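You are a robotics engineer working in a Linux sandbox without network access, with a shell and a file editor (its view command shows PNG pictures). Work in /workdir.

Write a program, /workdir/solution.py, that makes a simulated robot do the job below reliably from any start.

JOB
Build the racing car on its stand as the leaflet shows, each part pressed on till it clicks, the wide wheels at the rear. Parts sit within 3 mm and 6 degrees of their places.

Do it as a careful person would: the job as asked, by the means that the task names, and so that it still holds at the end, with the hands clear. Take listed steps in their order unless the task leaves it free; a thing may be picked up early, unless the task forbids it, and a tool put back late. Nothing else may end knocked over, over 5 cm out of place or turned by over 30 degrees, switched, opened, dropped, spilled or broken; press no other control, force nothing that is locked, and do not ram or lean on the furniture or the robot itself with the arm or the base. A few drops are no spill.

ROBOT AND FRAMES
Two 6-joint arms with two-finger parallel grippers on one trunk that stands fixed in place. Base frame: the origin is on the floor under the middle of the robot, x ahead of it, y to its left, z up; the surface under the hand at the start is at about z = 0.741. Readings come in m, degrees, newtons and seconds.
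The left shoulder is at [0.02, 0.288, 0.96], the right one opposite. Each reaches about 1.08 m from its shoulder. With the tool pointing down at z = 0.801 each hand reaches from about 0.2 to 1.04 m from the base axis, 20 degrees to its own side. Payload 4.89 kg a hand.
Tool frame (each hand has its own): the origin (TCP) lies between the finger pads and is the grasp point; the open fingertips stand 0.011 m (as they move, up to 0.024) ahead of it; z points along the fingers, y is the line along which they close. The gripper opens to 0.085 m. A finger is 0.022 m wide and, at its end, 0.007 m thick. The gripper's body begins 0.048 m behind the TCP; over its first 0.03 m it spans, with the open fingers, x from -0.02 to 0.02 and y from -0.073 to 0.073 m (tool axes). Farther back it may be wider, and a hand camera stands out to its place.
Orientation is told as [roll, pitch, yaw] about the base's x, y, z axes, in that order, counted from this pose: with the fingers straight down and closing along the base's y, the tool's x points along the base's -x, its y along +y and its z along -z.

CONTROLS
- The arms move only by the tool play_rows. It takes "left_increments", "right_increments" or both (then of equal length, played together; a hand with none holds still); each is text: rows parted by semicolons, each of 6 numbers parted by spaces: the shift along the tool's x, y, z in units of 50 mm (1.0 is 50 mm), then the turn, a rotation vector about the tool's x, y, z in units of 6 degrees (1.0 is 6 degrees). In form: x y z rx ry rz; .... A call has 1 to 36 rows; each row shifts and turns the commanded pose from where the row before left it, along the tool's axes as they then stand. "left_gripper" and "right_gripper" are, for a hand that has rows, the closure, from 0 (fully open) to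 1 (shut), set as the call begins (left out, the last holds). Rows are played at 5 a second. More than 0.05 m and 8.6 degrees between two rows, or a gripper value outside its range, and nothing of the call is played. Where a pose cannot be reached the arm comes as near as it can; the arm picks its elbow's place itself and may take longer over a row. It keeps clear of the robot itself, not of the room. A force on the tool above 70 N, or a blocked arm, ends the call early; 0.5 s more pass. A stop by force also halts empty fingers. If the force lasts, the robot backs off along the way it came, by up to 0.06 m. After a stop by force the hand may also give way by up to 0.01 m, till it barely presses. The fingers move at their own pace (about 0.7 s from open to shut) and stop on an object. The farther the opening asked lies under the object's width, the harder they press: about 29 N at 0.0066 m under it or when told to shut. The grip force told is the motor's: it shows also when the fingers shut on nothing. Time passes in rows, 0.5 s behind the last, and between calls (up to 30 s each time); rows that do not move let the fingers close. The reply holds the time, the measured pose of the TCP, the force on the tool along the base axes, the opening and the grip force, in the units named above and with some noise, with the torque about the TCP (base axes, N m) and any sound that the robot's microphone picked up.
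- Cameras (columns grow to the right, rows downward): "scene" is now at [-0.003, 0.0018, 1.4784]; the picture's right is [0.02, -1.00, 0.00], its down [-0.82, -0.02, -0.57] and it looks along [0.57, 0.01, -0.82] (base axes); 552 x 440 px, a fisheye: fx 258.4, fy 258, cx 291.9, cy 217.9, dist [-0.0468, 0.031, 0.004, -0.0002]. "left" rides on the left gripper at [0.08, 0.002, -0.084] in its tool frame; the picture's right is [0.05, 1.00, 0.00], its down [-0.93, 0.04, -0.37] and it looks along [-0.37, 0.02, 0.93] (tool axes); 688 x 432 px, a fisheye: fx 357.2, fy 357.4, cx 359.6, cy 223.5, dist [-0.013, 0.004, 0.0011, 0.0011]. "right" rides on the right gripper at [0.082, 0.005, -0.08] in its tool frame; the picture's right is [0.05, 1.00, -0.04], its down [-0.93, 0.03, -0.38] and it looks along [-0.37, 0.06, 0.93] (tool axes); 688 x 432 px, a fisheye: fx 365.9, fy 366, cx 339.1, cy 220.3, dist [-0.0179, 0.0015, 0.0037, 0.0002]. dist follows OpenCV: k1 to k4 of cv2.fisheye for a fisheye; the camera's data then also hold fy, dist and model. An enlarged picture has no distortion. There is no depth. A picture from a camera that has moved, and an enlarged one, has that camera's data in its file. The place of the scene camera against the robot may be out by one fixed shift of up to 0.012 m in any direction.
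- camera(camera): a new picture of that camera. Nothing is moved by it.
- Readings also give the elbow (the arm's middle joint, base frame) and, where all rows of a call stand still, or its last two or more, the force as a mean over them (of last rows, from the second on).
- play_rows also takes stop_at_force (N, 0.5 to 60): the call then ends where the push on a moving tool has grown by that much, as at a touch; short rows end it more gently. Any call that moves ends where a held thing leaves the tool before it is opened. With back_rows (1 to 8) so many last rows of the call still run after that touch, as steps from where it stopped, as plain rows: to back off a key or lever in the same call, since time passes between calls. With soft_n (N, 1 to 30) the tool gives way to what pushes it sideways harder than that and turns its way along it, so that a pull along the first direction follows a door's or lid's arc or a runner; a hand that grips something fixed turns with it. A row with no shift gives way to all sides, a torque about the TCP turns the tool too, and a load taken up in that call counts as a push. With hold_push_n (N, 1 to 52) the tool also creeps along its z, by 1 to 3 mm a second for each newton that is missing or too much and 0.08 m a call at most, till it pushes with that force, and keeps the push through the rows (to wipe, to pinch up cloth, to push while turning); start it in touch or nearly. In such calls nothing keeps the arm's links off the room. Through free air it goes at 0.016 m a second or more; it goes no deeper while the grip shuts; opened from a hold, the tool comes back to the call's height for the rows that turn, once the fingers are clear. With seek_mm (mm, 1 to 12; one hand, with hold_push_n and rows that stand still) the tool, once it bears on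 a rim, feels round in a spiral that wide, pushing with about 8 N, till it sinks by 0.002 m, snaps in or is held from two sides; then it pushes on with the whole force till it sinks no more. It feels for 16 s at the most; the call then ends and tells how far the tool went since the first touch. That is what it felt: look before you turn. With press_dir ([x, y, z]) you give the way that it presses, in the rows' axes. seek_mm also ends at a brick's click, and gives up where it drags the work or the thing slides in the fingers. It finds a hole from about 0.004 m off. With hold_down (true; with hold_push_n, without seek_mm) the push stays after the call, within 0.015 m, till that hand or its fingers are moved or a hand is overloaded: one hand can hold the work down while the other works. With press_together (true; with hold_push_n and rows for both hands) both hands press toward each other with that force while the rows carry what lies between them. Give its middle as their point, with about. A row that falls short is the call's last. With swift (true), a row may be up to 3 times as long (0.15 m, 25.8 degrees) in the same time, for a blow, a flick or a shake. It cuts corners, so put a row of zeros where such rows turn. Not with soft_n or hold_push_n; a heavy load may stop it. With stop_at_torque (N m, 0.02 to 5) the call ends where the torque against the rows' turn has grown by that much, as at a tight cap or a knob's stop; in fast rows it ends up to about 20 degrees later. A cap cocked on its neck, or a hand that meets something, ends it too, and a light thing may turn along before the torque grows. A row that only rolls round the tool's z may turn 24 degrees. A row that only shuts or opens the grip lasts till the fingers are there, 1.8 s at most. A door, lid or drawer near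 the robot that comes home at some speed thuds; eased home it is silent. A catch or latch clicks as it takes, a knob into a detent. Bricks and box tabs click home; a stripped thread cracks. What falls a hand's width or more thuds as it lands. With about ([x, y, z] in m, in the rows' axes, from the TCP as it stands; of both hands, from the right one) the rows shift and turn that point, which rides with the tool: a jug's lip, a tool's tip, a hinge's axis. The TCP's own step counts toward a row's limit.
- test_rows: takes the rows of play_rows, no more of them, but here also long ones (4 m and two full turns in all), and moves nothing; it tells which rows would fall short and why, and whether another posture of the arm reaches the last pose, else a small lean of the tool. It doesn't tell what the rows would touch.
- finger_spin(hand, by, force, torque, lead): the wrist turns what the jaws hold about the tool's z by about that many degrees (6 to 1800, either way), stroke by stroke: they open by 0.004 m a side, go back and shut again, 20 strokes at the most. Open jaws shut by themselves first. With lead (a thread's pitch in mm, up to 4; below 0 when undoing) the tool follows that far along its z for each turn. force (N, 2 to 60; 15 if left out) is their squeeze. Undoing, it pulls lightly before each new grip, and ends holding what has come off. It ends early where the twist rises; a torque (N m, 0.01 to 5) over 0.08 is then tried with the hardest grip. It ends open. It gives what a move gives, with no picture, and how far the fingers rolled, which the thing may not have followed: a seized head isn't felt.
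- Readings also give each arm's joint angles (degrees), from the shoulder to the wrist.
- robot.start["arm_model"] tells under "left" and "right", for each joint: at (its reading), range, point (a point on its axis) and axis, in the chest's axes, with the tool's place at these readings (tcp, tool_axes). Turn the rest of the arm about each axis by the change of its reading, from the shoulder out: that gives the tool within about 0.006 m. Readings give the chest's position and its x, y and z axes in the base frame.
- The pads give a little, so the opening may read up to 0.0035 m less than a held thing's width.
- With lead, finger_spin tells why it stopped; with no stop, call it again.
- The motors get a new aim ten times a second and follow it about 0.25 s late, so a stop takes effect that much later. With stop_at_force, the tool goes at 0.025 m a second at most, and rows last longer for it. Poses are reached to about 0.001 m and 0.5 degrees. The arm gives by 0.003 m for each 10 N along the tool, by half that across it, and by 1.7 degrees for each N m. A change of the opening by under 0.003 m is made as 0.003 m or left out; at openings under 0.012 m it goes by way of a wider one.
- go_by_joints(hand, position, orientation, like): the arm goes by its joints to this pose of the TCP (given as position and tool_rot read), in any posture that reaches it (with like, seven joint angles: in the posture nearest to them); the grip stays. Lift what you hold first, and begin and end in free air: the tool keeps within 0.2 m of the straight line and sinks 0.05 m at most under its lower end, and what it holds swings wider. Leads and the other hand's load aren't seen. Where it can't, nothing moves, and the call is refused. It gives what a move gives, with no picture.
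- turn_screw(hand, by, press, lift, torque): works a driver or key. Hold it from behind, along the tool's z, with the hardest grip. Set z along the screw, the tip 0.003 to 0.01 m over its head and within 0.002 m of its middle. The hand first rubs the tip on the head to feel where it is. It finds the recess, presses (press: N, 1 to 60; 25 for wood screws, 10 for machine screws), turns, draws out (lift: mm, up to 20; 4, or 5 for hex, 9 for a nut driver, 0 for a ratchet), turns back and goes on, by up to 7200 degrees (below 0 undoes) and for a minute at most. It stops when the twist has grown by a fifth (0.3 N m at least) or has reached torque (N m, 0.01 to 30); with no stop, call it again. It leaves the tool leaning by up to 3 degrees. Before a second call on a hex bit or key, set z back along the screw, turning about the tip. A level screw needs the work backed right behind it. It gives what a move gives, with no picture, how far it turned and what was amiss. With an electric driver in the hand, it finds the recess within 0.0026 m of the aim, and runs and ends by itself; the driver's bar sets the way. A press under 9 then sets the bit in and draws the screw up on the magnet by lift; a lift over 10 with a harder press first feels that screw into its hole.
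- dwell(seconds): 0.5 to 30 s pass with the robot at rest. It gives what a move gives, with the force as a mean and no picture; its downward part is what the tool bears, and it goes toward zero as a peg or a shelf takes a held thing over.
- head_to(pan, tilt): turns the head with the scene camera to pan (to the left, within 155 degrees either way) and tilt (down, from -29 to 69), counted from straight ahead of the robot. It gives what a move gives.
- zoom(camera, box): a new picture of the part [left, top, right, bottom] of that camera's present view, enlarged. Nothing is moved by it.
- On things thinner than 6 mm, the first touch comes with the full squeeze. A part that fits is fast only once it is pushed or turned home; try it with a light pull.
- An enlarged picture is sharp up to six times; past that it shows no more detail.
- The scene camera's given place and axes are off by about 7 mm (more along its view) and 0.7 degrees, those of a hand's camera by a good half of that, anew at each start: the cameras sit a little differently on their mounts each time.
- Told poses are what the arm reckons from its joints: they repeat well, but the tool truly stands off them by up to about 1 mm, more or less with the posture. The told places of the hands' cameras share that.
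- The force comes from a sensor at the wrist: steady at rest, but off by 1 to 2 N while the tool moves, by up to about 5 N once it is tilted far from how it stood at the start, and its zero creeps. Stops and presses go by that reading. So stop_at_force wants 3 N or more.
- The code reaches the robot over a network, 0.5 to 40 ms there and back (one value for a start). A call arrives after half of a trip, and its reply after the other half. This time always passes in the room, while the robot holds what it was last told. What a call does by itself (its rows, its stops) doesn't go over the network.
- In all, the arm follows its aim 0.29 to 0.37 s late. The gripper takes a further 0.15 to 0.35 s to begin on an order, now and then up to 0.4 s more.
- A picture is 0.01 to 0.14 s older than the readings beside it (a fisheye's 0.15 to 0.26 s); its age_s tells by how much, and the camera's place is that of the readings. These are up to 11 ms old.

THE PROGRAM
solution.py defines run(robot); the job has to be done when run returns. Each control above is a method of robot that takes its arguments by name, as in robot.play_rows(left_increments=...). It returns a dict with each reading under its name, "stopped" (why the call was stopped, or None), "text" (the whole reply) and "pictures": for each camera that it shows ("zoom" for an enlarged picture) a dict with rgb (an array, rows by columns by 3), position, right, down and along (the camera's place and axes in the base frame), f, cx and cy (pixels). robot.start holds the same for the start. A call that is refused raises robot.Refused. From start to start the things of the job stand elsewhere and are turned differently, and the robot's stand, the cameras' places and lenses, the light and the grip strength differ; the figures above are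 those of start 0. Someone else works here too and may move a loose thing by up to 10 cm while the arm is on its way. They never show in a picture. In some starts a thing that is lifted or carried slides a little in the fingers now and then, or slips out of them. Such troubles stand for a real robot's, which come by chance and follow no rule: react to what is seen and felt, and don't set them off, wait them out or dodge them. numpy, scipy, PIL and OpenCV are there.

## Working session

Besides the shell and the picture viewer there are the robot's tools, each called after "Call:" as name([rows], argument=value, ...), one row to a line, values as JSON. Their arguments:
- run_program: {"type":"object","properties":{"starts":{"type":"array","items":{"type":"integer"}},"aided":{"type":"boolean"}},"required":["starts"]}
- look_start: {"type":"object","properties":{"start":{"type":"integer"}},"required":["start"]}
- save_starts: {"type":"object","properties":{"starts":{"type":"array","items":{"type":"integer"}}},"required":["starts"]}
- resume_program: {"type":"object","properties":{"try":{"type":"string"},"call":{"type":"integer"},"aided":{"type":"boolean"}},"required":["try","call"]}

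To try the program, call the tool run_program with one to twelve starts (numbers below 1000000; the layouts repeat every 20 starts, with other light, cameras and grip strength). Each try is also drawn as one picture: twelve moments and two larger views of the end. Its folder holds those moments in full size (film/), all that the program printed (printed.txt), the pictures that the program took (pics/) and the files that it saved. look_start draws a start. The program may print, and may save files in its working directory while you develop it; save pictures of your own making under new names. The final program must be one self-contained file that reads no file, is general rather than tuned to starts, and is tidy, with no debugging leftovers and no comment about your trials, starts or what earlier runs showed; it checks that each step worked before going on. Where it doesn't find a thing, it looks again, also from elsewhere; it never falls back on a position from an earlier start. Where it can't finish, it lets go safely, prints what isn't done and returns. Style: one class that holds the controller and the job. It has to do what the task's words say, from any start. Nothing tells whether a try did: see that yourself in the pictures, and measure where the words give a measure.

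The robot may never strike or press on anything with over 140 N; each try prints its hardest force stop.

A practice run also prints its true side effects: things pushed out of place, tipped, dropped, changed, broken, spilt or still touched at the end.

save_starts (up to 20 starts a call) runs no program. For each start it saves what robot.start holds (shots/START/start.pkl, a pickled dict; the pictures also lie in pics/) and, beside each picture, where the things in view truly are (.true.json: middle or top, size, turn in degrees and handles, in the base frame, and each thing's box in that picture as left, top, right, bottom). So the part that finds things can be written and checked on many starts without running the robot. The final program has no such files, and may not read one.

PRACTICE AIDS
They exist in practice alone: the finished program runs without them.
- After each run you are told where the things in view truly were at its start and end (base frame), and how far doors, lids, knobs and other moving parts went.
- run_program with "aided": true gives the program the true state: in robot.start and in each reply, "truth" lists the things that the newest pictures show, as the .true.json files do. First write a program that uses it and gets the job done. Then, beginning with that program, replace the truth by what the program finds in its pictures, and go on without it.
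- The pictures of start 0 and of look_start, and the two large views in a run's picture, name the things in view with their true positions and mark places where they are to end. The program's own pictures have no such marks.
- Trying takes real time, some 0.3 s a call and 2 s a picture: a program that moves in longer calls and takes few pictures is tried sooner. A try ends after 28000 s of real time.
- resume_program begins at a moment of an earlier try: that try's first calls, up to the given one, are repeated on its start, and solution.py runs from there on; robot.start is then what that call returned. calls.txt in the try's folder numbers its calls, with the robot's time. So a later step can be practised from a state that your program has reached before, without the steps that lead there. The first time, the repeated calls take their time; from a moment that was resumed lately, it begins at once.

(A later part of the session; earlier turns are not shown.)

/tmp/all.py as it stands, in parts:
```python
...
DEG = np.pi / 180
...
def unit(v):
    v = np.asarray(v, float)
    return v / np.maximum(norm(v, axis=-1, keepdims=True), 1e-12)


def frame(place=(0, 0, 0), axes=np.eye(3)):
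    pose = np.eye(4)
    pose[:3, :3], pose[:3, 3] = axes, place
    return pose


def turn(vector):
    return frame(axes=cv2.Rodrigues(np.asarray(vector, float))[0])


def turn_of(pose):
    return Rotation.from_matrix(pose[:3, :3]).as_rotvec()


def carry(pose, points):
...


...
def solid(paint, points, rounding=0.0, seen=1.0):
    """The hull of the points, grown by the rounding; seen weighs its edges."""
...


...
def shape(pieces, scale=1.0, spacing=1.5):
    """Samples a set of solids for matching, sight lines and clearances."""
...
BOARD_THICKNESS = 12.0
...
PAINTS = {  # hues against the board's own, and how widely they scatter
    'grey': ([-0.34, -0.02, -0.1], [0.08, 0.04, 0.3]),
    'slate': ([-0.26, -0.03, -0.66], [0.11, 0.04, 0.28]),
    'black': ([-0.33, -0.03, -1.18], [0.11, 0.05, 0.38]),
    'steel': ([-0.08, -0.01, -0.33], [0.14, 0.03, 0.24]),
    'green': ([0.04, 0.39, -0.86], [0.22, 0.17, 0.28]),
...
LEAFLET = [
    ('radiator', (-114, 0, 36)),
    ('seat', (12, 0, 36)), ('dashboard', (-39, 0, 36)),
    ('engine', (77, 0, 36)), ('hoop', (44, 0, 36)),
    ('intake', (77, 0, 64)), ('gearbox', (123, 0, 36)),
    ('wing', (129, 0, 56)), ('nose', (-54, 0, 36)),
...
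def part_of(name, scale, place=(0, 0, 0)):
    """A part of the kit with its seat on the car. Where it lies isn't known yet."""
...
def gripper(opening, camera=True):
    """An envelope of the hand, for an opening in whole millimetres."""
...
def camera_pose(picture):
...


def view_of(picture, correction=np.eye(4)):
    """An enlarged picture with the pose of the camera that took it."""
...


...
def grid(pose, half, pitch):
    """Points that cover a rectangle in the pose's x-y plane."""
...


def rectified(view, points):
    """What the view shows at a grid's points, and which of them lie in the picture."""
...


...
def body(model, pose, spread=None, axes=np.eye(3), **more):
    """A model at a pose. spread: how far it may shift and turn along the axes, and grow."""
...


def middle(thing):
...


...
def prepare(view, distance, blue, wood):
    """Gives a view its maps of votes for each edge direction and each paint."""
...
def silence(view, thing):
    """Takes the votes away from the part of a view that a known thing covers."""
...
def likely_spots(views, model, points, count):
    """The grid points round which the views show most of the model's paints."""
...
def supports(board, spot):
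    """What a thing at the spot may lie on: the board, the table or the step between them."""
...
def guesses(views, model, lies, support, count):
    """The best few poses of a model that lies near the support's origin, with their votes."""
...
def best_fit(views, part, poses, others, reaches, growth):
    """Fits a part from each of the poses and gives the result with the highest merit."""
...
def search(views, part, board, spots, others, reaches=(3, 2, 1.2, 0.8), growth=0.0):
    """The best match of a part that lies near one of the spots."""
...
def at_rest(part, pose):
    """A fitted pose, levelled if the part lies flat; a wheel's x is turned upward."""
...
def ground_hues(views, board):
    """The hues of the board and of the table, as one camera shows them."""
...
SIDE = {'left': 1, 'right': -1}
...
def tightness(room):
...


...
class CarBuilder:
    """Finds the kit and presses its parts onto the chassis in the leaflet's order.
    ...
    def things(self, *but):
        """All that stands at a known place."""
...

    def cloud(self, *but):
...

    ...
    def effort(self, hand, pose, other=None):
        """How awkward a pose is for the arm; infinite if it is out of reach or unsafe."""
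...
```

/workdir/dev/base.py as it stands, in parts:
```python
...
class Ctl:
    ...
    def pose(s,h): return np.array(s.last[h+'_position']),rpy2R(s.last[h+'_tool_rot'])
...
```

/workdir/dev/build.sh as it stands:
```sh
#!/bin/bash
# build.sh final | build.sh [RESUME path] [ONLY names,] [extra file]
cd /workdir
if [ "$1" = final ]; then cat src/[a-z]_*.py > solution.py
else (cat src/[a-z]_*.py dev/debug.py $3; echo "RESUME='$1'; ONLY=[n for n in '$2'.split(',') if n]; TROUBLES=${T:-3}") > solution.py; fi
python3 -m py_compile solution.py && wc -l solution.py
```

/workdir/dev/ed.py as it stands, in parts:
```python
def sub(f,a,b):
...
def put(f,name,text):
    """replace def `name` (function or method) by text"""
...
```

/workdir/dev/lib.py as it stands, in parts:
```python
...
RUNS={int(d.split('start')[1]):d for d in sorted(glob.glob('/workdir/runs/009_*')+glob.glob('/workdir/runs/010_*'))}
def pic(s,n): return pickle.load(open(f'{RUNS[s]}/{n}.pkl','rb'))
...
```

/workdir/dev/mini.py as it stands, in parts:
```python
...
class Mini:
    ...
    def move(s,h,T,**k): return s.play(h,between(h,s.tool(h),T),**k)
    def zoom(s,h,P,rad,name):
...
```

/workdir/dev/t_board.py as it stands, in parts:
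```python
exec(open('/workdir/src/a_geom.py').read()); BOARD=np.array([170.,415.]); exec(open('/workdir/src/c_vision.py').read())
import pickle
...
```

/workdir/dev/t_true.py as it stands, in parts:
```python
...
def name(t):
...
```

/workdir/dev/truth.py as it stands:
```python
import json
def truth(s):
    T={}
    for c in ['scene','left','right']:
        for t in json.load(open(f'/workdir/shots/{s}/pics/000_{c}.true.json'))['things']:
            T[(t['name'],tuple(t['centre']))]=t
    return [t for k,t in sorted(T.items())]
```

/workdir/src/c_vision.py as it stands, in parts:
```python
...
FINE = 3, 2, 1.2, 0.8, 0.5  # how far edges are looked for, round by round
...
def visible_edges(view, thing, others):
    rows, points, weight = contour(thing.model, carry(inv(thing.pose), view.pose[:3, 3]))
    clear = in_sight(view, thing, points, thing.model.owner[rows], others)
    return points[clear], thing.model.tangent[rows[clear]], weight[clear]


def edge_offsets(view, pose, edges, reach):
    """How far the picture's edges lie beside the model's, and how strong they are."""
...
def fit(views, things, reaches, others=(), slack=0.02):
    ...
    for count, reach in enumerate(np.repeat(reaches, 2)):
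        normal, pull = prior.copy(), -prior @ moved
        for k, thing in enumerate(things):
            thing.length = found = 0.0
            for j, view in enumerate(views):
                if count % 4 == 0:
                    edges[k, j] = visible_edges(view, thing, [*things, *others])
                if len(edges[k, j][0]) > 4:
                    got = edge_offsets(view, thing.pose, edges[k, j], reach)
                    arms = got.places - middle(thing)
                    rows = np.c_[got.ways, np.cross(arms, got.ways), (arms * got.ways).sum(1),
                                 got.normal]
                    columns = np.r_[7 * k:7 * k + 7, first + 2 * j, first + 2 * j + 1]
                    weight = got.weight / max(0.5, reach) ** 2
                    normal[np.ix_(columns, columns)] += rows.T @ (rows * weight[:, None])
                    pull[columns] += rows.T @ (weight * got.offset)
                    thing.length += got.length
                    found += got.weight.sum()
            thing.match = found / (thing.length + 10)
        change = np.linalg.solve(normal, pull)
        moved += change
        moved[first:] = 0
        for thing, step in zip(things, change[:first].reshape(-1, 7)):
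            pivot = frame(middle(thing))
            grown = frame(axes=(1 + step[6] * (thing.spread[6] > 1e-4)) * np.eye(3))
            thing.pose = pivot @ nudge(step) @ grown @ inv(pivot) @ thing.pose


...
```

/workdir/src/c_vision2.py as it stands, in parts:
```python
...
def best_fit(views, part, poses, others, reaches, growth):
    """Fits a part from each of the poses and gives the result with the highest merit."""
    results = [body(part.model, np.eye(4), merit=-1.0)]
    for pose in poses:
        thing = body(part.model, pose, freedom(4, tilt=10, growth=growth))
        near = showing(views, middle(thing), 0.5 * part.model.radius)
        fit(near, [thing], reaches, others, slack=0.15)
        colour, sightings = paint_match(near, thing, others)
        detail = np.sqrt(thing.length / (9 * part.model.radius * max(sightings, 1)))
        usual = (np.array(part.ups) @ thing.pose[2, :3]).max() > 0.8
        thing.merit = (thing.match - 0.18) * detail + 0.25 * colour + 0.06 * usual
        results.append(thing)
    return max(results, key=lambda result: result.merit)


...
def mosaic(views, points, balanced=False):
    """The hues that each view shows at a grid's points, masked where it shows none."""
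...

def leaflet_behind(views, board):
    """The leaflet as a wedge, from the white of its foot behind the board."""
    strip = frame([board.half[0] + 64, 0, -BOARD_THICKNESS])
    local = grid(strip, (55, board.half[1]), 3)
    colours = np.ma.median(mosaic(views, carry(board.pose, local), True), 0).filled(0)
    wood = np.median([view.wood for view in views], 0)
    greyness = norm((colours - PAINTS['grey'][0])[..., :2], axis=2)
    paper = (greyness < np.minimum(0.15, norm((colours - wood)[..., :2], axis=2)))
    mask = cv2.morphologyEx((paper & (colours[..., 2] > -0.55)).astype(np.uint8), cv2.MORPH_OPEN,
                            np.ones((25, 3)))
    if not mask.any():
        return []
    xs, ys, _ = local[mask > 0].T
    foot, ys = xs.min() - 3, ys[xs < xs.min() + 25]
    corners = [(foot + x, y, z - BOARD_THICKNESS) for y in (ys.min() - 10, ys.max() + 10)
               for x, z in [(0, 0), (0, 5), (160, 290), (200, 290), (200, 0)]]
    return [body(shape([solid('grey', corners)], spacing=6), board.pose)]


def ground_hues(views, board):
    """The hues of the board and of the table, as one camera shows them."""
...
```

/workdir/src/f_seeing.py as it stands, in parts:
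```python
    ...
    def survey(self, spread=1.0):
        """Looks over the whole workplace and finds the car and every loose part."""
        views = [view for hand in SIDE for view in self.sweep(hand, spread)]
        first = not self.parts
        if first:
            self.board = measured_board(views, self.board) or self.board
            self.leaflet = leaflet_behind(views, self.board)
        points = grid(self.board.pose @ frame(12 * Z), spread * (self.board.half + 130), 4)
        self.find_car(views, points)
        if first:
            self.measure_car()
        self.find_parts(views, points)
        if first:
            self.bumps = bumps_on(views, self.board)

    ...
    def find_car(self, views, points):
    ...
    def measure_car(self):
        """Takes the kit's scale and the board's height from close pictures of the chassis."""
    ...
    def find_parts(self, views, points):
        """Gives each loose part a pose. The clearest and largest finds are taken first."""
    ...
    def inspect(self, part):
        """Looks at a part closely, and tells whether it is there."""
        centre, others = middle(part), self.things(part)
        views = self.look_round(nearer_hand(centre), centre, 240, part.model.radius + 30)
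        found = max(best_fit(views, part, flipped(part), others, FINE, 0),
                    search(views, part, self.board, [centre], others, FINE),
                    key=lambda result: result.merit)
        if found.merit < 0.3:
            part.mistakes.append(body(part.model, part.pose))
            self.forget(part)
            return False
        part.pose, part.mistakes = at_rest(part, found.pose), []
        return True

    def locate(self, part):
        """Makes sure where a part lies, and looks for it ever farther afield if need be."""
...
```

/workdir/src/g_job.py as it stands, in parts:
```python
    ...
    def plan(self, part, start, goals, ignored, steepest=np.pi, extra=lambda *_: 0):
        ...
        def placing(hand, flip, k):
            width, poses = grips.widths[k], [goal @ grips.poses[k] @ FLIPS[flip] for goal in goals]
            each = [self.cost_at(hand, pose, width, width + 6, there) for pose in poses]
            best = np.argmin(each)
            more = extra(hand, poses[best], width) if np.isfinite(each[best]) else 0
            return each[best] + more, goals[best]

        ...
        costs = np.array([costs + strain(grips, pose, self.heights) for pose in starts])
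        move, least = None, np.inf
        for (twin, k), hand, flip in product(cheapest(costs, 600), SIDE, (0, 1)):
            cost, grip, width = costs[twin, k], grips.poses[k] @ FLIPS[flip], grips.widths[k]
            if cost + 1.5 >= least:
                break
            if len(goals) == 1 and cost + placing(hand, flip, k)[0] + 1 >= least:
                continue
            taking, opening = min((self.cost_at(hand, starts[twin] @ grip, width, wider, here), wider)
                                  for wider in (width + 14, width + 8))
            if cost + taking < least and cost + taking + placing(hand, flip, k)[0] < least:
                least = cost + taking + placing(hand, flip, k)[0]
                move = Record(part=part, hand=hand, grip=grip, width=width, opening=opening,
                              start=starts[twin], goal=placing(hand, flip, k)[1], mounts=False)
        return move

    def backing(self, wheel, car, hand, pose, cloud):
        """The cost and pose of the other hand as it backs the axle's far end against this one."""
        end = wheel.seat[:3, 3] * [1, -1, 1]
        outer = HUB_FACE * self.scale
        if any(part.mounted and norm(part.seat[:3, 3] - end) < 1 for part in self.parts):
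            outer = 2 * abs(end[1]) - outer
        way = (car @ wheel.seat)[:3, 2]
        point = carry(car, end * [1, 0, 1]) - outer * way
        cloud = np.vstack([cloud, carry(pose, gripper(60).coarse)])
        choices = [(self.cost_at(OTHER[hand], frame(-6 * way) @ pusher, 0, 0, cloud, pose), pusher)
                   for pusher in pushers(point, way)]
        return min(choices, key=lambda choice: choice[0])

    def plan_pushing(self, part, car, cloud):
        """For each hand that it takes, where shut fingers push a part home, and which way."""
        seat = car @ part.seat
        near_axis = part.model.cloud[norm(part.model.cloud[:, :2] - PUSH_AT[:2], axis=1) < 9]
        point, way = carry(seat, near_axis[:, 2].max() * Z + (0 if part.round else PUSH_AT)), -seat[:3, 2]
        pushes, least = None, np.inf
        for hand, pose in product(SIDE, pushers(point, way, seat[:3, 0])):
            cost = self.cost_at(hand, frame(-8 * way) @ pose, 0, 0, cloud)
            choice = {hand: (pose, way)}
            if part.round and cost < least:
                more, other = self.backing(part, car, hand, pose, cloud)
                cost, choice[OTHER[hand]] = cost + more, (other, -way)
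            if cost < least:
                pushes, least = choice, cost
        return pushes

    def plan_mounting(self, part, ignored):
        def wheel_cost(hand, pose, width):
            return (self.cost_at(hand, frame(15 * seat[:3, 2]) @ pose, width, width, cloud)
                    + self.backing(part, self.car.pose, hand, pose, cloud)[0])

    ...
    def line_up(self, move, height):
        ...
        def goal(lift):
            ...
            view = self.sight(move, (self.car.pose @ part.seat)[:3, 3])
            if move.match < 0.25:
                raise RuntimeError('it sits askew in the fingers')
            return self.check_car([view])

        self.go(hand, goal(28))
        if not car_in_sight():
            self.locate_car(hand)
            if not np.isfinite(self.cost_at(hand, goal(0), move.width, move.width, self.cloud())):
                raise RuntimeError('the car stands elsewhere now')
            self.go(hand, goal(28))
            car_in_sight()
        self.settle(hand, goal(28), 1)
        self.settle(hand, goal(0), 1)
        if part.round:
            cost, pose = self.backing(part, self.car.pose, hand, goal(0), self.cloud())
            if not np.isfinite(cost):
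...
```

```bash
cd /workdir/dev; cat >> lib.py <<'E'
def load(run,snap=None):
    """controller state from a run's snapshot, and a function that gives the views of calls a..b"""
    R=glob.glob('/workdir/runs/%s*'%run)[0] if not os.path.isdir('/workdir/runs/'+run) else '/workdir/runs/'+run
    snaps=sorted(int(f.split('snap')[-1][:-4]) for f in glob.glob(R+'/snap*.pkl'))
    f=snap if isinstance(snap,str) else R+'/snap%d.pkl'%([snaps[0]]+[k for k in snaps if snap is None or k<=snap])[-1]
    d=CarBuilder.__new__(CarBuilder); vars(d).update(pickle.load(open(f,'rb')))
    for p,(n,place) in zip(d.parts,LEAFLET): vars(p).update({k:v for k,v in vars(part_of(n,d.scale,place)).items() if k not in('pose','mounted')})
    Zs=[l.split() for l in open(R+'/log.txt') if ' zoom ' in l]; F=sorted(glob.glob(R+'/pics/*zoom.png'),key=lambda f:int(f.split('/')[-1].split('_')[0]))[-len(Zs):]
    def views(a,b=None,dist=None):
        out=[]
        for z,f in zip(Zs,F):
            if a<=int(z[0])<=(b or a):
                h=z[3].strip("',"); j=json.load(open(f[:-4]+'.json')); j['rgb']=cv2.imread(f)[:,:,::-1]
                if h=='scene': continue
                v=view_of(j,d.corrections[h]); v.hand=h; v.tool=camera_pose(j)@inv(d.mounts[h]); v.screens=[body(gripper(85,camera=False),v.tool)]
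                prepare(v,dist or (v.pose[2,3]-d.board.pose[2,3])/-(v.pose[:3,:3]@unit([*(v.size/2-v.centre),v.focal]))[2],*d.ground_hues[h]); out.append(v)
        return out
    return d,views
E
python3 -c "
from lib import *
d,views=load('017'); V=views(285,308)
pts=grid(d.board.pose@frame(-12*Z),d.board.half+170,1.5)
L=[]
for v in V:
    t,s=rectified(v,pts); L.append(np.ma.array(t,mask=np.repeat(~s[...,None],3,2)))
im=np.ma.median(np.ma.stack(L),0).filled(0).clip(0,255).astype(np.uint8)[:,:,::-1].transpose(1,0,2)[::-1,::-1]
cv2.imwrite('/workdir/pics/m.png',im)
p=d.parts[3]; p.pose=None
points = grid(d.board.pose @ frame(12 * Z), (d.board.half + 130), 4)
for v in V:
  for t in d.things(): silence(v,t)
sp=likely_spots(V,p.model,points,8); print(np.array(sp))
f=search(V,p,d.board,[np.array([846,-246,765.])],d.things()); print(f.merit,middle(f))
f=search(V,p,d.board,sp,d.things()); print(f.merit,middle(f))
V=views(311,334)
for v in V:
  for t in d.leaflet: silence(v,t)
sp=likely_spots(V,d.car.model,grid(d.board.pose @ frame(12 * Z), 1.15*(d.board.half + 130), 4),8); print(np.array(sp))
"
```

```text
[[ 952.68 -296.44  764.75]
 [ 980.36 -302.24  764.75]
 [1008.05 -308.04  764.75]
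 [ 929.51 -282.91  764.75]
 [ 851.74 -245.8   764.75]
 [1021.57 -284.87  764.75]
 [ 993.89 -279.06  764.75]
 [1022.46 -333.03  764.75]]
0.601079345106073 [ 845.19 -245.99  768.39]
0.32217090068760323 [ 940.56 -289.67  756.37]
[[ 454.5   613.69  764.75]
 [ 522.1   605.3   764.75]
 [ 738.09  -82.11  764.75]
 [ 786.29   43.04  764.75]
 [1067.92 -311.92  764.75]
 [ 746.48  -14.51  764.75]
 [ 999.8  -311.52  764.75]
 [ 590.22  604.89  764.75]]
```

View /workdir/pics/m.png

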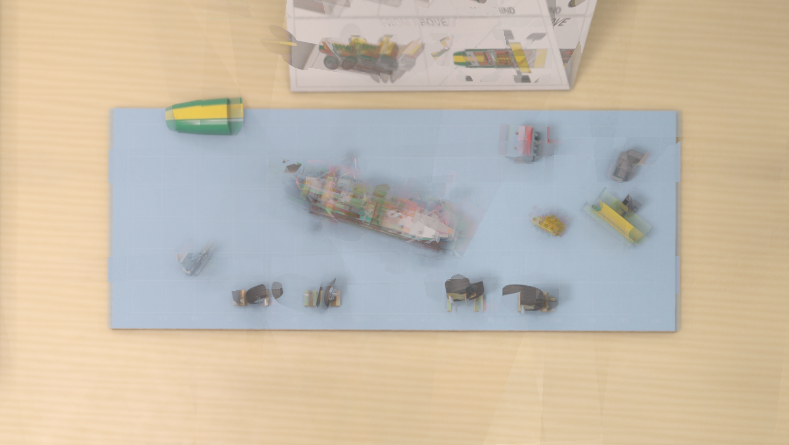

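```bash
cd /workdir/dev; cat t_search.py go_search.sh; cat > t_tmp.py <<'E'
from lib import *
d,views=load('017',196)
for a,b,k,c in [(45,49,0,(755,157,758)),(126,130,0,(756,153,758)),(147,151,0,(741,322,758)),(169,173,0,(653,330,760)),(198,202,1,(838,306,773)),(224,228,2,(566,196,751)),(244,248,2,(653,343,768))]:
    V=views(a,b); p=d.parts[k]; c=np.array(c,float)
    G=sorted([g for s in supports(d.board,c) for g in guesses(V,p.model,p.lies,s,12)],key=lambda g:-g[0])[:12]
    R=[best_fit(V,p,[g[1]],[],FINE,0) for g in G]
    print(p.name,*['%.2f/%.2f/%.2f%s'%(g[0],r.match,r.merit,r.pose[2,:3].round(1)+0) for g,r in sorted(zip(G,R),key=lambda x:-x[1].merit)[:7]])
E
python3 t_tmp.py; python3 - <<'E'
from ed import *
sub('src/c_vision.py',"""                    got = edge_offsets(view, thing.pose, edges[k, j], reach)
""","""                    columns = np.r_[7 * k:7 * k + 7, first + 2 * j, first + 2 * j + 1]
                    pose = frame(view.pose[:3, :2] @ moved[columns[7:]]) @ thing.pose
                    got = edge_offsets(view, pose, edges[k, j], reach)
""")
sub('src/c_vision.py',"""                    columns = np.r_[7 * k:7 * k + 7, first + 2 * j, first + 2 * j + 1]
                    weight =""","""                    weight =""")
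sub('src/c_vision.py',"""        moved[first:] = 0
""","")
E
python3 t_tmp.py
```

```text
from lib import *
CAL=pickle.load(open('cal.pkl','rb')); TRUE=pickle.load(open('true.pkl','rb')); IM=[]
for s in [int(a) for a in sys.argv[1:]] or RUNS:
    t0=time.time(); k,L=TRUE[s]
    t=[t for t in truth(s%20)+truth(s%20+20) if 'project' in t['name']][0]; z=dict(L)['chassis'][2,3]; half=np.array(t['size'][1::-1])*500
    P=frame(np.r_[np.array(t['centre'][:2])*1000,z])@turn(Z*(t['yaw']+90)*DEG); g=grid(P@frame(Z*12),half+110,4); l=grid(np.eye(4),half+110,4); V=[]
    for h in SIDE:
        vs=[view_of(pic(s,f'tile_{h[0]}{k}{a}')[0],CAL[s,h]) for k in range(4) for a in 'ab']; R=[rectified(v,g) for v in vs]
        blue=np.median(np.vstack([hues(im)[ok&(abs(l[...,:2])<half-20).all(2)] for im,ok in R]),0); wood=np.median(np.vstack([hues(im)[ok&(abs(l[...,:2])>half+20).any(2)&(l[...,0]<half[0])] for im,ok in R]),0)
        for v in vs: prepare(v,470,blue,wood)
        V+=vs
    B=measured_board(V,Record(pose=frame([20,10,15])@P,half=half)); dz=B.pose[2,3]-z; m=shape(chassis(),.96); F=leaflet_behind(V,B)
    for v in V: silence(v,F[0])
    c=search(V,Record(model=m,lies=[frame(-m.middle*[1,1,0])],ups=[Z]),B,likely_spots(V,m,g,3),F,(5,3,2,1.2,.8),.04); K=norm(c.pose[:3,0]); c.pose[:3,:3]/=K; K*=.96; c.model=shape(chassis(),K)
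    F+=[c]; q=F[0].model.cloud; out=[round(dz),np.round([q[:,0].min()-half[0],q[:,1].min(),q[:,1].max()]),six(inv(dict(L)['chassis'])@c.pose).round(1),round(K/k,4),round(c.merit,2)]
    for v in V: silence(v,c)
    todo=[part_of(n,K) for n in KIT for _ in range(1+('wheel' in n))]
    for p in todo: p.b=None
    for least in (.55,.45,.35,-1):
        for p in todo: p.b=search(V,p,B,likely_spots(V,p.model,g,3 if least>.5 else 8),F)
        for p in sorted(todo,key=lambda p:-p.b.merit):
            b=p.b; n=p.name
            if b.merit<least or any(overlap(b,f) for f in F[2:]): continue
            todo=[x for x in todo if x is not p]; F.append(b)
            err=min((norm(middle(b)-carry(T,p.model.middle)),min(norm(turn_of(inv(T@w)@b.pose)) for w in p.twins)/DEG) for nn,T in L if nn==n)
            for v in V: silence(v,b)
            bad=err[0]>2.5 or err[1]>10
            out.append('%s %.2f%s'%(n[:4],b.merit,' ERR %.0f %.0f'%err if bad else ''))
            if bad and n!='radiator': IM+=[overlay(v,[b],150,F) for v in showing(V,middle(b),10)[:1]]; sheet(IM[:16],8,'s'+sys.argv[1])
        out.append('|')
    print(s,round(time.time()-t0),*out,flush=True)
cd /workdir/dev; rm -f ../pics/s0.png ../pics/s27.png; python3 t_search.py 0 21 22 24 25 > o1 & python3 t_search.py 27 29 30 31; wait; cat o1; python3 -c "
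import cv2,numpy as np,glob
cv2.imwrite('../pics/m.png',np.vstack([cv2.imread(f) for f in glob.glob('../pics/s0.png')+glob.glob('../pics/s27.png')]))"
radiator 0.97/0.49/0.57[1. 0. 0.] 0.94/0.49/0.56[-1.  0.  0.] 1.00/0.42/0.49[-0.1  0.1  1. ] 0.95/0.40/0.49[-0.2 -0.1  1. ] 0.98/0.37/0.45[-1.   0.   0.1] 0.94/0.37/0.44[1.  0.  0.1] 0.77/0.41/0.39[ 0.2 -0.1 -1. ]
radiator 0.93/0.49/0.57[-1.  0.  0.] 0.94/0.49/0.57[1. 0. 0.] 0.95/0.47/0.55[-0.3  0.   1. ] 0.97/0.42/0.50[0.2 0.  1. ] 0.94/0.35/0.46[-1.   0.   0.1] 0.94/0.35/0.46[1.  0.  0.1] 0.77/0.39/0.36[-0.2  0.1 -1. ]
radiator 0.92/0.43/0.55[-1.   0.   0.1] 0.88/0.43/0.55[1.  0.  0.1] 0.92/0.36/0.43[-0.1 -0.1  1. ] 0.95/0.36/0.43[0.1 0.1 1. ] 0.84/0.37/0.37[-1.  0.  0.] 0.85/0.37/0.37[1. 0. 0.] 0.66/0.37/0.32[-0.3  0.  -1. ]
radiator 0.76/0.50/0.49[0. 0. 1.] 0.82/0.50/0.48[0. 0. 1.] 0.70/0.33/0.36[1.  0.  0.1] 0.74/0.33/0.35[-1.   0.   0.1] 0.63/0.35/0.34[-1.   0.  -0.3] 0.62/0.34/0.33[ 1.   0.1 -0.3] 0.66/0.38/0.28[ 0.  0. -1.]
seat 1.00/0.33/0.45[0. 0. 1.] 0.97/0.31/0.37[-1.  0.  0.] 0.67/0.27/0.31[-0.1  0.   1. ] 0.68/0.21/0.27[0.1 0.  1. ] 0.70/0.21/0.25[0. 0. 1.] 0.56/0.23/0.22[0. 1. 0.] 0.55/0.23/0.21[ 0. -1.  0.]
dashboard 0.76/0.43/0.47[1. 0. 0.] 0.55/0.26/0.24[ 1.  -0.2 -0.1] 0.45/0.22/0.21[-0.1 -0.1  1. ] 0.42/0.21/0.17[0.  0.1 1. ] 0.33/0.24/0.14[1.  0.  0.1] 0.42/0.25/0.14[-0.8  0.   0.6] 0.32/0.20/0.13[0.9 0.4 0.1]
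dashboard 0.98/0.42/0.57[0. 0. 1.] 0.86/0.28/0.32[-0.1  0.   1. ] 0.73/0.29/0.31[ 0.  -1.  -0.1] 0.74/0.29/0.29[-0.1 -0.6 -0.8] 0.73/0.25/0.27[0. 1. 0.] 0.73/0.25/0.25[ 0.1  0.6 -0.8] 0.77/0.23/0.25[ 0.  0. -1.]
radiator 0.97/0.62/0.72[1. 0. 0.] 0.94/0.62/0.71[-1.  0.  0.] 0.95/0.49/0.56[-0.2  0.   1. ] 1.00/0.42/0.50[-0.1  0.1  1. ] 0.98/0.37/0.47[-1.   0.   0.1] 0.94/0.37/0.45[1.  0.  0.1] 0.78/0.41/0.39[-0.1  0.1 -1. ]
radiator 0.94/0.65/0.75[1. 0. 0.] 0.93/0.65/0.74[-1.  0.  0.] 0.95/0.48/0.56[-0.3  0.   1. ] 0.97/0.43/0.51[0.2 0.  1. ] 0.94/0.35/0.45[1.  0.  0.1] 0.94/0.34/0.45[-1.   0.   0.1] 0.77/0.39/0.36[-0.2  0.1 -1. ]
radiator 0.88/0.56/0.71[1. 0. 0.] 0.92/0.56/0.70[-1.  0.  0.] 0.95/0.36/0.43[0.1 0.1 1. ] 0.92/0.36/0.43[-0.1 -0.1  1. ] 0.84/0.37/0.38[-1.  0.  0.] 0.85/0.37/0.37[1. 0. 0.] 0.57/0.39/0.34[0.  1.  0.1]
radiator 0.82/0.66/0.65[0. 0. 1.] 0.76/0.66/0.65[0. 0. 1.] 0.70/0.34/0.37[1.  0.  0.2] 0.74/0.34/0.36[-1.   0.   0.2] 0.63/0.33/0.33[-1.   0.  -0.3] 0.62/0.33/0.32[ 1.   0.  -0.3] 0.66/0.37/0.26[ 0.  0. -1.]
seat 1.00/0.65/0.79[0. 0. 1.] 0.97/0.36/0.43[-1.  0.  0.] 0.67/0.28/0.32[-0.1  0.   1. ] 0.68/0.22/0.28[0.1 0.  1. ] 0.56/0.27/0.25[0. 1. 0.] 0.70/0.20/0.25[0. 0. 1.] 0.55/0.26/0.24[ 0. -1.  0.]
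dashboard 0.76/0.74/0.83[1. 0. 0.] 0.55/0.27/0.24[ 1.  -0.2 -0.1] 0.45/0.22/0.21[-0.1 -0.1  1. ] 0.42/0.21/0.17[0.  0.1 1. ] 0.33/0.26/0.17[1.  0.  0.1] 0.37/0.25/0.14[-1.   0.2  0.1] 0.42/0.24/0.13[-0.8  0.   0.6]
dashboard 0.98/0.66/0.84[0. 0. 1.] 0.86/0.35/0.39[-0.1  0.   1. ] 0.73/0.29/0.31[ 0.  -1.  -0.1] 0.74/0.29/0.29[-0.1 -0.6 -0.8] 0.73/0.26/0.28[0. 1. 0.] 0.73/0.26/0.26[ 0.1  0.6 -0.8] 0.77/0.24/0.26[ 0.  0. -1.]
```

```bash
cd /workdir/dev; python3 - <<'E'
from ed import *
put('src/c_vision2.py','leaflet_behind','''
def leaflet_behind(views, board):
    """The leaflet as a wedge, from the white of its foot behind the board."""
    strip = frame([board.half[0] + 64, 0, -BOARD_THICKNESS])
    local = grid(strip, (55, board.half[1] + 60), 3)
    colours = np.ma.median(mosaic(views, carry(board.pose, local), True), 0).filled(0)
    wood = np.median([view.wood for view in views], 0)
    greyness = norm((colours - PAINTS['grey'][0])[..., :2], axis=2)
    paper = greyness < np.minimum(0.2, norm((colours - wood)[..., :2], axis=2))
    mask = cv2.morphologyEx(paper.astype(np.uint8), cv2.MORPH_CLOSE, np.ones((3, 9)))
    mask = cv2.morphologyEx(mask, cv2.MORPH_OPEN, np.ones((25, 3)))
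    count, labels, sizes, _ = cv2.connectedComponentsWithStats(mask)
    if count < 2:
        return []
    xs, ys, _ = local[labels == 1 + sizes[1:, cv2.CC_STAT_AREA].argmax()].T
    foot, ys = xs.min() - 3, ys[xs < xs.min() + 30]
    corners = [(foot + x, y, z - BOARD_THICKNESS) for y in (ys.min() - 10, ys.max() + 10)
               for x, z in [(0, 0), (0, 5), (160, 290), (200, 290), (200, 0)]]
    return [body(shape([solid('grey', corners)], spacing=6), board.pose)]
''')
sub('src/c_vision2.py',"""        thing.merit = (thing.match - 0.18) * detail + 0.25 * colour + 0.06 * usual
""","""        level = max(lie[2, :3] @ unit(thing.pose[2, :3]) for lie in part.lies) > np.cos(6 * DEG)
        thing.merit = (thing.match - 0.18) * detail + 0.25 * colour + 0.06 * (usual + level - 1.0)
""".replace("(usual + level - 1.0)","(usual - 1.0 + level)"))
sub('src/f_seeing.py',"""        points = grid(self.board.pose @ frame(12 * Z), spread * (self.board.half + 130), 4)
        self.find_car(views, points)
        if first:
            self.measure_car()
        self.find_parts(views, points)
""","""        self.find_car(views, grid(self.board.pose @ frame(12 * Z), self.board.half, 4))
        if first:
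            self.measure_car()
        self.find_parts(views, grid(self.board.pose @ frame(12 * Z), self.board.half + 130 * spread, 4))
""")
E
cat > t_survey.py <<'E'
from lib import *
CAL=pickle.load(open('cal.pkl','rb')); TRUE=pickle.load(open('true.pkl','rb'))
M={}
_bf=best_fit
def best_fit(*a):
    r=_bf(*a); M[r.pose.tobytes()]=r.merit; return r
for s in [int(a) for a in sys.argv[1:]] or RUNS:
    t0=time.time(); k,L=TRUE[s]
    t=[t for t in truth(s%20)+truth(s%20+20) if 'project' in t['name']][0]; z=dict(L)['chassis'][2,3]; half=np.array(t['size'][1::-1])*500
    P=frame(np.r_[np.array(t['centre'][:2])*1000,z])@turn(Z*(t['yaw']+90)*DEG)
    class D(CarBuilder):
        def __init__(d): d.held=dict.fromkeys(SIDE); d.parts,d.leaflet=[],[]; d.scale=.96; d.board=Record(pose=frame([20,10,15])@P,half=half); d.car=part_of('chassis',.96); d.V=[]
        def sweep(d,h,_):
            vs=[view_of(pic(s,f'tile_{h[0]}{k}{a}')[0],CAL[s,h]) for k in range(4) for a in 'ab']; g=ground_hues(vs,d.board)
            for v in vs: prepare(v,470,*g)
            d.V+=vs; return vs
        def look_round(d,*a): return d.V
    d=D(); d.survey(); q=d.leaflet[0].model.cloud
    out=[np.round([q[:,0].min()-half[0],q[:,1].min(),q[:,1].max()-q[:,1].min()]),round(d.scale/k,4),len(d.bumps)]
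    for p in d.parts:
        if p.pose is None: out.append(p.name+' MISSING'); continue
        err=min((norm(middle(p)-carry(T,p.model.middle)),min(norm(turn_of(inv(T@w)@p.pose)) for w in p.twins)/DEG) for nn,T in L if nn==p.name)
        out.append('%s %.2f%s'%(p.name[:4],M[p.pose.tobytes()],' ERR %.0f %.0f'%err if err[0]>2.5 or err[1]>10 else ''))
    print(s,round(time.time()-t0),*out,flush=True)
E
python3 t_survey.py 0 21 22 24 25 > o1 & python3 t_survey.py 27 29 30 31; wait; cat o1
```

```text
Traceback (most recent call last):
  File "/workdir/dev/t_survey.py", line 23, in <module>
    out.append('%s %.2f%s'%(p.name[:4],M[p.pose.tobytes()],' ERR %.0f %.0f'%err if err[0]>2.5 or err[1]>10 else ''))
                                       ~^^^^^^^^^^^^^^^^^^
KeyError: b'\xd8\x08M<\x89)\x93?!s\x8f\xb6\xd0\xfe\xed?\xbc\x99\x88\x96\x87C\xd6\xbf\xb6|i;\x95\xa0\x87@y\xe3\x8c\xb2\x0f\xd1\xa3\xbf\x95H\x8c\xd0aK\xd6?X\\\xc9\xb1V\xf8\xed?UV^+\xad\xcbb@\xa0\x854\x1dm\xf8\xef?\x062\xfb\xd56\xa3p\xbfz\xe5\xd5w\xaf\xe9\xa5?\xc8\xe1\x92\x9eh\xad\x87@\x00\x00\x00\x00\x00\x00\x00\x00\x00\x00\x00\x00\x00\x00\x00\x00\x00\x00\x00\x00\x00\x00\x00\x00\x00\x00\x00\x00\x00\x00\xf0?'
Traceback (most recent call last):
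  File "/workdir/dev/t_survey.py", line 23, in <module>
    out.append('%s %.2f%s'%(p.name[:4],M[p.pose.tobytes()],' ERR %.0f %.0f'%err if err[0]>2.5 or err[1]>10 else ''))
                                       ~^^^^^^^^^^^^^^^^^^
KeyError: b'W\x03\x82{\xba.\xd4?\x1b\x83\x8d{c]\xee\xbf\x06\x7faIve\x88?a\xea\xc1\xdb\x06\xe0\x86@9J\xde\xa0\x90Y\xee?#\x0e\xd8\xf8Q2\xd4?\xca\x08a\x15\xe4\x88\x9e?T \xf7{>\xf0e@r:\xcf*ri\xa0\xbf\x08\xb8\xe9\x91\x10\n_?\t\x04]\x8e\xc6\xfb\xef?1\x00\xbf|?y\x87@\x00\x00\x00\x00\x00\x00\x00\x00\x00\x00\x00\x00\x00\x00\x00\x00\x00\x00\x00\x00\x00\x00\x00\x00\x00\x00\x00\x00\x00\x00\xf0?'
```

```bash
cd /workdir/dev; sed -i 's/^for s in \[int/import lib; lib.best_fit=best_fit\nfor s in [int/' t_survey.py; python3 t_survey.py 0 21 22 24 25 > o1 & python3 t_survey.py 27 29 30 31; wait; cat o1
```

```text
27 40 [   6. -220.  437.] 1.0006 300 radi 0.48 seat 0.70 dash 0.67 ERR 1 11 engi 0.74 hoop 0.42 inta 0.72 gear 0.71 wing 0.75 nose 0.69 rear 0.92 fron 0.77 rear 0.84 fron 0.69
29 34 [   4. -217.  434.] 0.9989 231 radi 0.70 seat 0.88 dash 0.82 engi 0.63 hoop 0.53 inta 0.75 gear 0.71 wing 0.81 nose 0.79 rear 0.89 fron 0.82 rear 0.88 fron 0.87
30 36 [   6. -217.  434.] 1.001 219 radi 0.74 seat 0.68 dash 0.82 ERR 1 26 engi 0.73 hoop 0.45 inta 0.77 gear 0.68 wing 0.83 nose 0.81 rear 0.91 fron 0.84 rear 0.85 fron 0.80
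31 37 [  21. -217.  434.] 1.0004 116 radi 0.71 seat 0.72 dash 0.76 engi 0.63 hoop 0.52 inta 0.48 gear 0.67 wing 0.66 nose 0.68 rear 0.87 fron 0.87 rear 0.67 fron 0.60
0 35 [  32. -271.  437.] 1.0013 127 radi 0.66 seat 0.76 dash 0.88 engi 0.71 hoop 0.51 inta 0.60 gear 0.66 wing 0.77 nose 0.90 rear 0.90 fron 0.85 rear 0.89 fron 0.76
21 42 [  27. -220.  446.] 0.9998 100 radi 0.61 seat 0.73 dash 0.84 engi 0.68 hoop 0.51 inta 0.70 gear 0.69 wing 0.70 nose 0.73 rear 0.89 fron 0.78 rear 0.86 fron 0.76
22 46 [  10. -187.  446.] 1.0027 901 radi 0.57 seat 0.66 dash 0.87 engi 0.61 hoop 0.37 inta 0.43 gear 0.65 wing 0.73 nose 0.68 rear 0.80 fron 0.75 rear 0.76 fron 0.82
24 44 [   6. -220.  437.] 1.0033 265 radi 0.71 seat 0.77 dash 0.82 ERR 2 17 engi 0.76 hoop 0.55 inta 0.54 gear 0.68 wing 0.67 nose 0.86 rear 0.89 fron 0.90 rear 0.84 fron 0.75
25 43 [   6. -238.  434.] 0.9986 213 radi 0.64 seat 0.71 dash 0.70 engi 0.70 hoop 0.40 inta 0.68 gear 0.72 wing 0.76 nose 0.81 rear 0.93 fron 0.85 rear 0.89 fron 0.71
```

```bash
cd /workdir/dev; python3 - <<'E'
from ed import *
sub('src/f_seeing.py',"""        part.pose, part.mistakes = at_rest(part, found.pose), []
""","""        part.pose, part.mistakes = at_rest(part, found.pose), []
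        beside = cdist(self.bumps[:, :2], carry(part.pose, part.model.coarse)[:, :2]).min(1) > 3
        self.bumps = self.bumps[beside]
""")
E
T=3 ./build.sh
```

```text
1975 solution.py
```

Call:
run_program(starts=[0], aided=true)

```text
start 0: the program ran to its end; ended at 560 s after 257 calls; force stops 0; side effects: racer seat is still touched; racer hoop is still touched; picture: runs/018_start0/film.png
truly, at the start (base frame, m): racing car chassis middle [0.76, -0.008, 0.78], turned -111.0 degrees; copper radiator middle [0.755, 0.157, 0.758], turned -70.0 degrees; green nose cowl middle [0.918, 0.237, 0.766], turned -92.0 degrees; tan racing seat middle [0.838, 0.307, 0.773], turned -155.0 degrees; black dashboard middle [0.566, 0.197, 0.751], turned -129.0 degrees; silver roll hoop middle [0.704, 0.258, 0.783], turned 52.0 degrees; racing engine middle [0.846, -0.246, 0.769], turned 172.0 degrees; gold intake block middle [0.725, -0.272, 0.764], turned -121.0 degrees; grey gearbox middle [0.804, -0.383, 0.766], turned 155.0 degrees; yellow rear wing middle [0.732, -0.374, 0.768], turned -42.0 degrees; front racing wheel middle [0.642, 0.179, 0.776], turned 96.0 degrees; front racing wheel middle [0.641, 0.069, 0.776], turned 161.0 degrees; rear racing wheel middle [0.629, -0.139, 0.778], turned 97.0 degrees; rear racing wheel middle [0.608, -0.24, 0.778], turned 85.0 degrees; blue project board middle [0.75, -0.038, 0.751], turned -94.0 degrees
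truly, at the end (base frame, m): racing car chassis middle [0.76, -0.009, 0.78], turned -111.0 degrees; copper radiator middle [0.797, 0.091, 0.793], turned -110.0 degrees; green nose cowl middle [0.918, 0.237, 0.766], turned -92.0 degrees; tan racing seat middle [0.756, -0.019, 0.807], turned -111.0 degrees; black dashboard middle [0.771, 0.022, 0.802], turned -111.0 degrees; silver roll hoop middle [0.745, -0.046, 0.831], turned -111.0 degrees; racing engine middle [0.735, -0.075, 0.802], turned -110.0 degrees; gold intake block middle [0.725, -0.272, 0.764], turned -121.0 degrees; grey gearbox middle [0.804, -0.383, 0.766], turned 155.0 degrees; yellow rear wing middle [0.732, -0.374, 0.768], turned -42.0 degrees; front racing wheel middle [0.642, 0.179, 0.776], turned 96.0 degrees; front racing wheel middle [0.641, 0.069, 0.776], turned 161.0 degrees; rear racing wheel middle [0.629, -0.139, 0.778], turned 97.0 degrees; rear racing wheel middle [0.608, -0.24, 0.778], turned 85.0 degrees; blue project board middle [0.75, -0.038, 0.751], turned -94.0 degrees; racing car leaflet middle [1.037, -0.112, 0.874], turned -93.0 degrees
hoop: the hand met something
hoop: the hand met something
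exception
```

```bash
cd /workdir && cat runs/018_start0/out.txt
```

```text
#42 survey scale 0.9276 car [ 759.77   -7.47  752.22 -110.51] bumps 87 missing []
#42 snap t63 cpu32
#49 inspect radiator [754. 156. 759.] up [1.   0.   0.01] moved 1.1 4 [ 0.7  0.5 -0.9] m0.77
#49 pick radiator left w24.1+8 tip [ 2.   0.  13.2] z [-0.87  0.   -0.5 ] x [-0.5  0.   0.9] slant 29 60
#54   held w24.2 fix [-0.05  0.29  0.22 -0.16  0.03 -0.01] match 0.73
#58   sight [ 0.36 -0.12  0.53  0.16 -2.03 -0.12] m [0.64 0.73 0.54 0.62 0.53 0.57]
#69 inspect radiator [785. 230. 760.] up [0. 0. 1.] moved 1.6 179 [0.5 0.2 0.2] m0.76
#69 pick radiator left w24.1+14 tip [0. 0. 6.] z [ 0.  0. -1.] x [1. 0. 0.] slant 0 0
#75   held w24.2 fix [ 0.02 -0.11 -0.02 -0.01  0.02 -0.03] match 0.66
#77   sight [ 0.51 -0.59 -1.22 -0.18  1.01 -0.2 ] m [0.57 0.66 0.37 0.32 0.32 0.47]
#77   car [-0.39  0.08  0.12  0.  ] m0.64 len659
#80   sight [-0.07 -0.03 -0.01 -0.07  0.06 -0.03] m [0.76 0.78 0.33 0.39 0.37 0.44]
#80   car [-0.05  0.03 -0.19  0.02] m0.60 len641
#81   touch at [ 0.84 -0.29  0.89  0.14 -0.02  0.12] tries 1
#89   press True peak 43 steps 7 sunk 2.5 after [-0.1  0.1  2.6]
#91 MOUNTED radiator
#91 snap t185 cpu37
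#97 inspect seat [838. 306. 773.] up [0. 0. 1.] moved 1.6 0 [ 0.2  0.6 -0.5] m0.78
#97 pick seat left w37.1+14 tip [14.8  0.  24.8] z [ 0.  0. -1.] x [1. 0. 0.] slant 0 0
#103   held w37.1 fix [ 0.3  -0.01 -0.08  0.   -0.15 -0.02] match 0.60
#106   sight [ 0.87 -0.16 -1.13 -0.26 -0.03 -0.19] m [0.66 0.76 0.74 0.43 0.46 0.42]
#106   car [ 0.82  0.01 -0.18 -0.13] m0.56 len751
#109   sight [ 0.21 -0.09  0.17  0.02 -0.1  -0.12] m [0.73 0.73 0.48 0.4  0.37 0.41]
#109   car [ 0.13 -0.13  0.2  -0.02] m0.53 len677
#110   touch at [-0.14  0.07  1.24 -0.06 -0.18 -0.46] tries 1
#114   press True peak 21 steps 3 sunk 1.6 after [-0.1  1.   2.4]
#116 MOUNTED seat
#116 snap t239 cpu40
#122 inspect dashboard [566. 196. 752.] up [1. 0. 0.] moved 1.3 1 [-0.2  0.7 -0.6] m0.79
#122 pick dashboard left w39.0+8 tip [ 3.7  0.  15.2] z [-0.71  0.   -0.71] x [-0.7  0.   0.7] slant 45 45
#127   held w38.6 fix [-0.17  0.5  -0.23  0.03  0.13  0.08] match 0.63
#131   sight [ 0.87  0.14 -1.6  -0.11  0.2  -0.04] m [0.58 0.64 0.64 0.6  0.36 0.28]
#142 inspect dashboard [672. 343. 768.] up [0. 0. 1.] moved 2.1 0 [ 0.4  0.5 -0.3] m0.71
#142 pick dashboard left w19.9+14 tip [3.4 0.  9. ] z [ 0.  0. -1.] x [ 0. -1.  0.] slant 0 0
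#148   held w19.9 fix [-0.47  0.05 -0.02 -0.01  0.26  0.61] match 0.67
#151   sight [ 0.92  0.1  -2.92  0.43 -0.93 -0.11] m [0.53 0.65 0.64 0.57 0.47 0.51]
#151   car [0.14 0.64 0.11 0.04] m0.66 len1247
#155   sight [-0.05  0.26 -0.18  0.53  0.13 -0.04] m [0.58 0.6  0.63 0.56 0.59 0.51]
#155   car [ 0.23  0.1  -0.1   0.03] m0.65 len899
#157   touch at [-0.32  0.45  1.62  0.09  0.23 -0.11] tries 1
#160   press True peak 16 steps 2 sunk 1.3 after [0.3 0.2 2.9]
#162 MOUNTED dashboard
#162 snap t336 cpu46
#170 inspect engine [ 845. -246.  769.] up [0. 0. 1.] moved 1.1 180 [0.6 0.4 0.2] m0.84
#170 pick engine right w42.7+14 tip [ 0.  0. 13.] z [ 0.  0. -1.] x [1. 0. 0.] slant 0 0
#175   held w42.5 fix [-0.14 -0.18  0.01  0.    0.   -0.01] match 0.70
#178   sight [-0.05  0.03 -0.08 -0.01 -0.36 -0.05] m [0.71 0.72 0.72 0.26 0.39 0.36]
#178   car [ 0.26 -0.65  0.   -0.15] m0.59 len877
#180   sight [-0.29 -0.12 -0.03  0.15  0.08  0.1 ] m [0.66 0.66 0.66 0.27 0.4  0.41]
#180   car [-0.16 -0.22  0.26  0.03] m0.60 len547
#182   touch at [-0.12 -0.02  1.43  0.06 -0.29  0.3 ] tries 1
#185   press True peak 15 steps 2 sunk 1.2 after [ 0.2 -0.2  2.6]
#187 MOUNTED engine
#187 snap t389 cpu49
#194 inspect hoop [704. 257. 782.] up [0. 0. 1.] moved 2.0 1 [0.4 0.5 0.7] m0.57
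#194 pick hoop left w36.6+14 tip [-4.   0.  23.1] z [ 0.  0. -1.] x [-1.  0.  0.] slant 0 0
#200   held w37.4 fix [ 0.27  0.04 -0.02 -0.06 -0.1  -0.02] match 0.57
#204   sight [ 0.18 -0.2  -2.94  0.17 -0.03  0.08] m [0.43 0.59 0.59 0.43 0.44 0.43]
#204   car [-0.02  0.71  0.14  0.07] m0.58 len578
#206 TROUBLE mount:1759 line_up:1948 line_up:1735 settle:1187 the hand met something
#210   sight [-0.2  -0.18 -0.28 -0.09  0.09 -0.05] m [0.62 0.61 0.62 0.29 0.39 0.36]
#220 inspect hoop [704. 257. 782.] up [0. 0. 1.] moved 0.4 0 [ 0.4 -0.3  0.6] m0.60
#220 pick hoop left w36.6+14 tip [-4.   0.  23.1] z [ 0.  0. -1.] x [-1.  0.  0.] slant 0 0
#226   held w37.4 fix [-0.06  0.12 -0.03 -0.03 -0.11  0.06] match 0.56
#230   sight [-0.16 -0.82 -0.18 -0.01  0.42 -0.11] m [0.6  0.59 0.35 0.33 0.4  0.46]
#230   car [ 0.09 -0.03 -0.1  -0.01] m0.61 len561
#232 TROUBLE mount:1759 line_up:1948 line_up:1735 settle:1187 the hand met something
#236   sight [-0.09 -0.21 -0.24  0.09 -0.35  0.07] m [0.61 0.61 0.62 0.3  0.3  0.38]
#246 inspect hoop [703. 257. 782.] up [0. 0. 1.] moved 0.4 180 [ 0.5 -0.2  0.9] m0.54
#246 pick hoop left w36.6+14 tip [-4.   0.  23.1] z [ 0.  0. -1.] x [-1.  0.  0.] slant 0 0
#251   held w37.4 fix [ 0.33  0.32 -0.02 -0.04 -0.03  0.  ] match 0.57
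#255   sight [ 0.64 -0.11 -2.25  0.38  0.22 -0.02] m [0.51 0.63 0.49 0.32 0.46 0.49]
#255   car [ 0.21 -0.01 -0.06  0.01] m0.59 len572
#257 TROUBLE mount:1759 line_up:1948 line_up:1735 settle:1187 the hand met something
#257 build_in:1964 build_in:1871 advance:1953 ValueError('enough')
```

```bash
cd /workdir/dev; python3 - <<'E'
from ed import *
put('src/g_job.py','cost_at','''
    def cost_at(self, hand, pose, openings, cloud, other=None):
        """What it costs to have the hand there, with its fingers at each of the openings."""
        cost = self.effort(hand, pose, other)
        if np.isfinite(cost):
            room = min(self.room(pose, opening, cloud) for opening in openings)
            cost += tightness(room) if room > 1 else np.inf
        return cost
''')
sub('src/g_job.py',"self.cost_at(hand, pose, width, width + 6, there)","self.cost_at(hand, pose, (width, width + 6), there)")
sub('src/g_job.py',"""            taking, opening = min((self.cost_at(hand, starts[twin] @ grip, width, wider, here), wider)
                                  for wider in (width + 14, width + 8))
""","""            taking, opening = min((self.cost_at(hand, starts[twin] @ grip, [wider], here), wider)
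                                  for wider in (width + 14, width + 8))
""")
sub('src/g_job.py',"@ pusher, 0, 0, cloud, pose)","@ pusher, [0], cloud, pose)")
sub('src/g_job.py',"@ pose, 0, 0, cloud)","@ pose, [0], cloud)")
sub('src/g_job.py',"@ pose, width, width, cloud)","@ pose, [width], cloud)")
sub('src/g_job.py',"goal(0), move.width, move.width, self.cloud())","goal(0), [move.width], self.cloud())")
E
T=2 ./build.sh /workdir/runs/018_start0/snap187.pkl
```

```text
1975 solution.py
```

Call:
resume_program(try="018_start0", call=187, aided=true)

```text
start 0: the program ran to its end; ended at 692 s after 132 calls; force stops 0; side effects: racer wing is still touched; picture: runs/019_start0/film.png
truly, at the start (base frame, m): racing car chassis middle [0.76, -0.008, 0.78], turned -111.0 degrees; copper radiator middle [0.755, 0.157, 0.758], turned -70.0 degrees; green nose cowl middle [0.918, 0.237, 0.766], turned -92.0 degrees; tan racing seat middle [0.838, 0.307, 0.773], turned -155.0 degrees; black dashboard middle [0.566, 0.197, 0.751], turned -129.0 degrees; silver roll hoop middle [0.704, 0.258, 0.783], turned 52.0 degrees; racing engine middle [0.846, -0.246, 0.769], turned 172.0 degrees; gold intake block middle [0.725, -0.272, 0.764], turned -121.0 degrees; grey gearbox middle [0.804, -0.383, 0.766], turned 155.0 degrees; yellow rear wing middle [0.732, -0.374, 0.768], turned -42.0 degrees; front racing wheel middle [0.642, 0.179, 0.776], turned 96.0 degrees; front racing wheel middle [0.641, 0.069, 0.776], turned 161.0 degrees; rear racing wheel middle [0.629, -0.139, 0.778], turned 97.0 degrees; rear racing wheel middle [0.608, -0.24, 0.778], turned 85.0 degrees; blue project board middle [0.75, -0.038, 0.751], turned -94.0 degrees
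truly, at the end (base frame, m): racing car chassis middle [0.76, -0.009, 0.78], turned -110.0 degrees; copper radiator middle [0.797, 0.091, 0.793], turned -110.0 degrees; green nose cowl middle [0.918, 0.237, 0.766], turned -92.0 degrees; tan racing seat middle [0.756, -0.019, 0.807], turned -111.0 degrees; black dashboard middle [0.771, 0.022, 0.802], turned -111.0 degrees; silver roll hoop middle [0.746, -0.047, 0.816], turned -110.0 degrees; racing engine middle [0.735, -0.075, 0.802], turned -110.0 degrees; gold intake block middle [0.735, -0.075, 0.823], turned -111.0 degrees; grey gearbox middle [0.72, -0.115, 0.799], turned -111.0 degrees; yellow rear wing middle [0.636, -0.366, 0.777], turned -139.0 degrees; front racing wheel middle [0.642, 0.179, 0.776], turned 96.0 degrees; front racing wheel middle [0.641, 0.069, 0.776], turned 161.0 degrees; rear racing wheel middle [0.629, -0.139, 0.778], turned 97.0 degrees; rear racing wheel middle [0.608, -0.24, 0.779], turned 85.0 degrees; blue project board middle [0.75, -0.038, 0.751], turned -94.0 degrees; racing car leaflet middle [1.037, -0.112, 0.874], turned -93.0 degrees
wing: it slipped out of the fingers
exception
```

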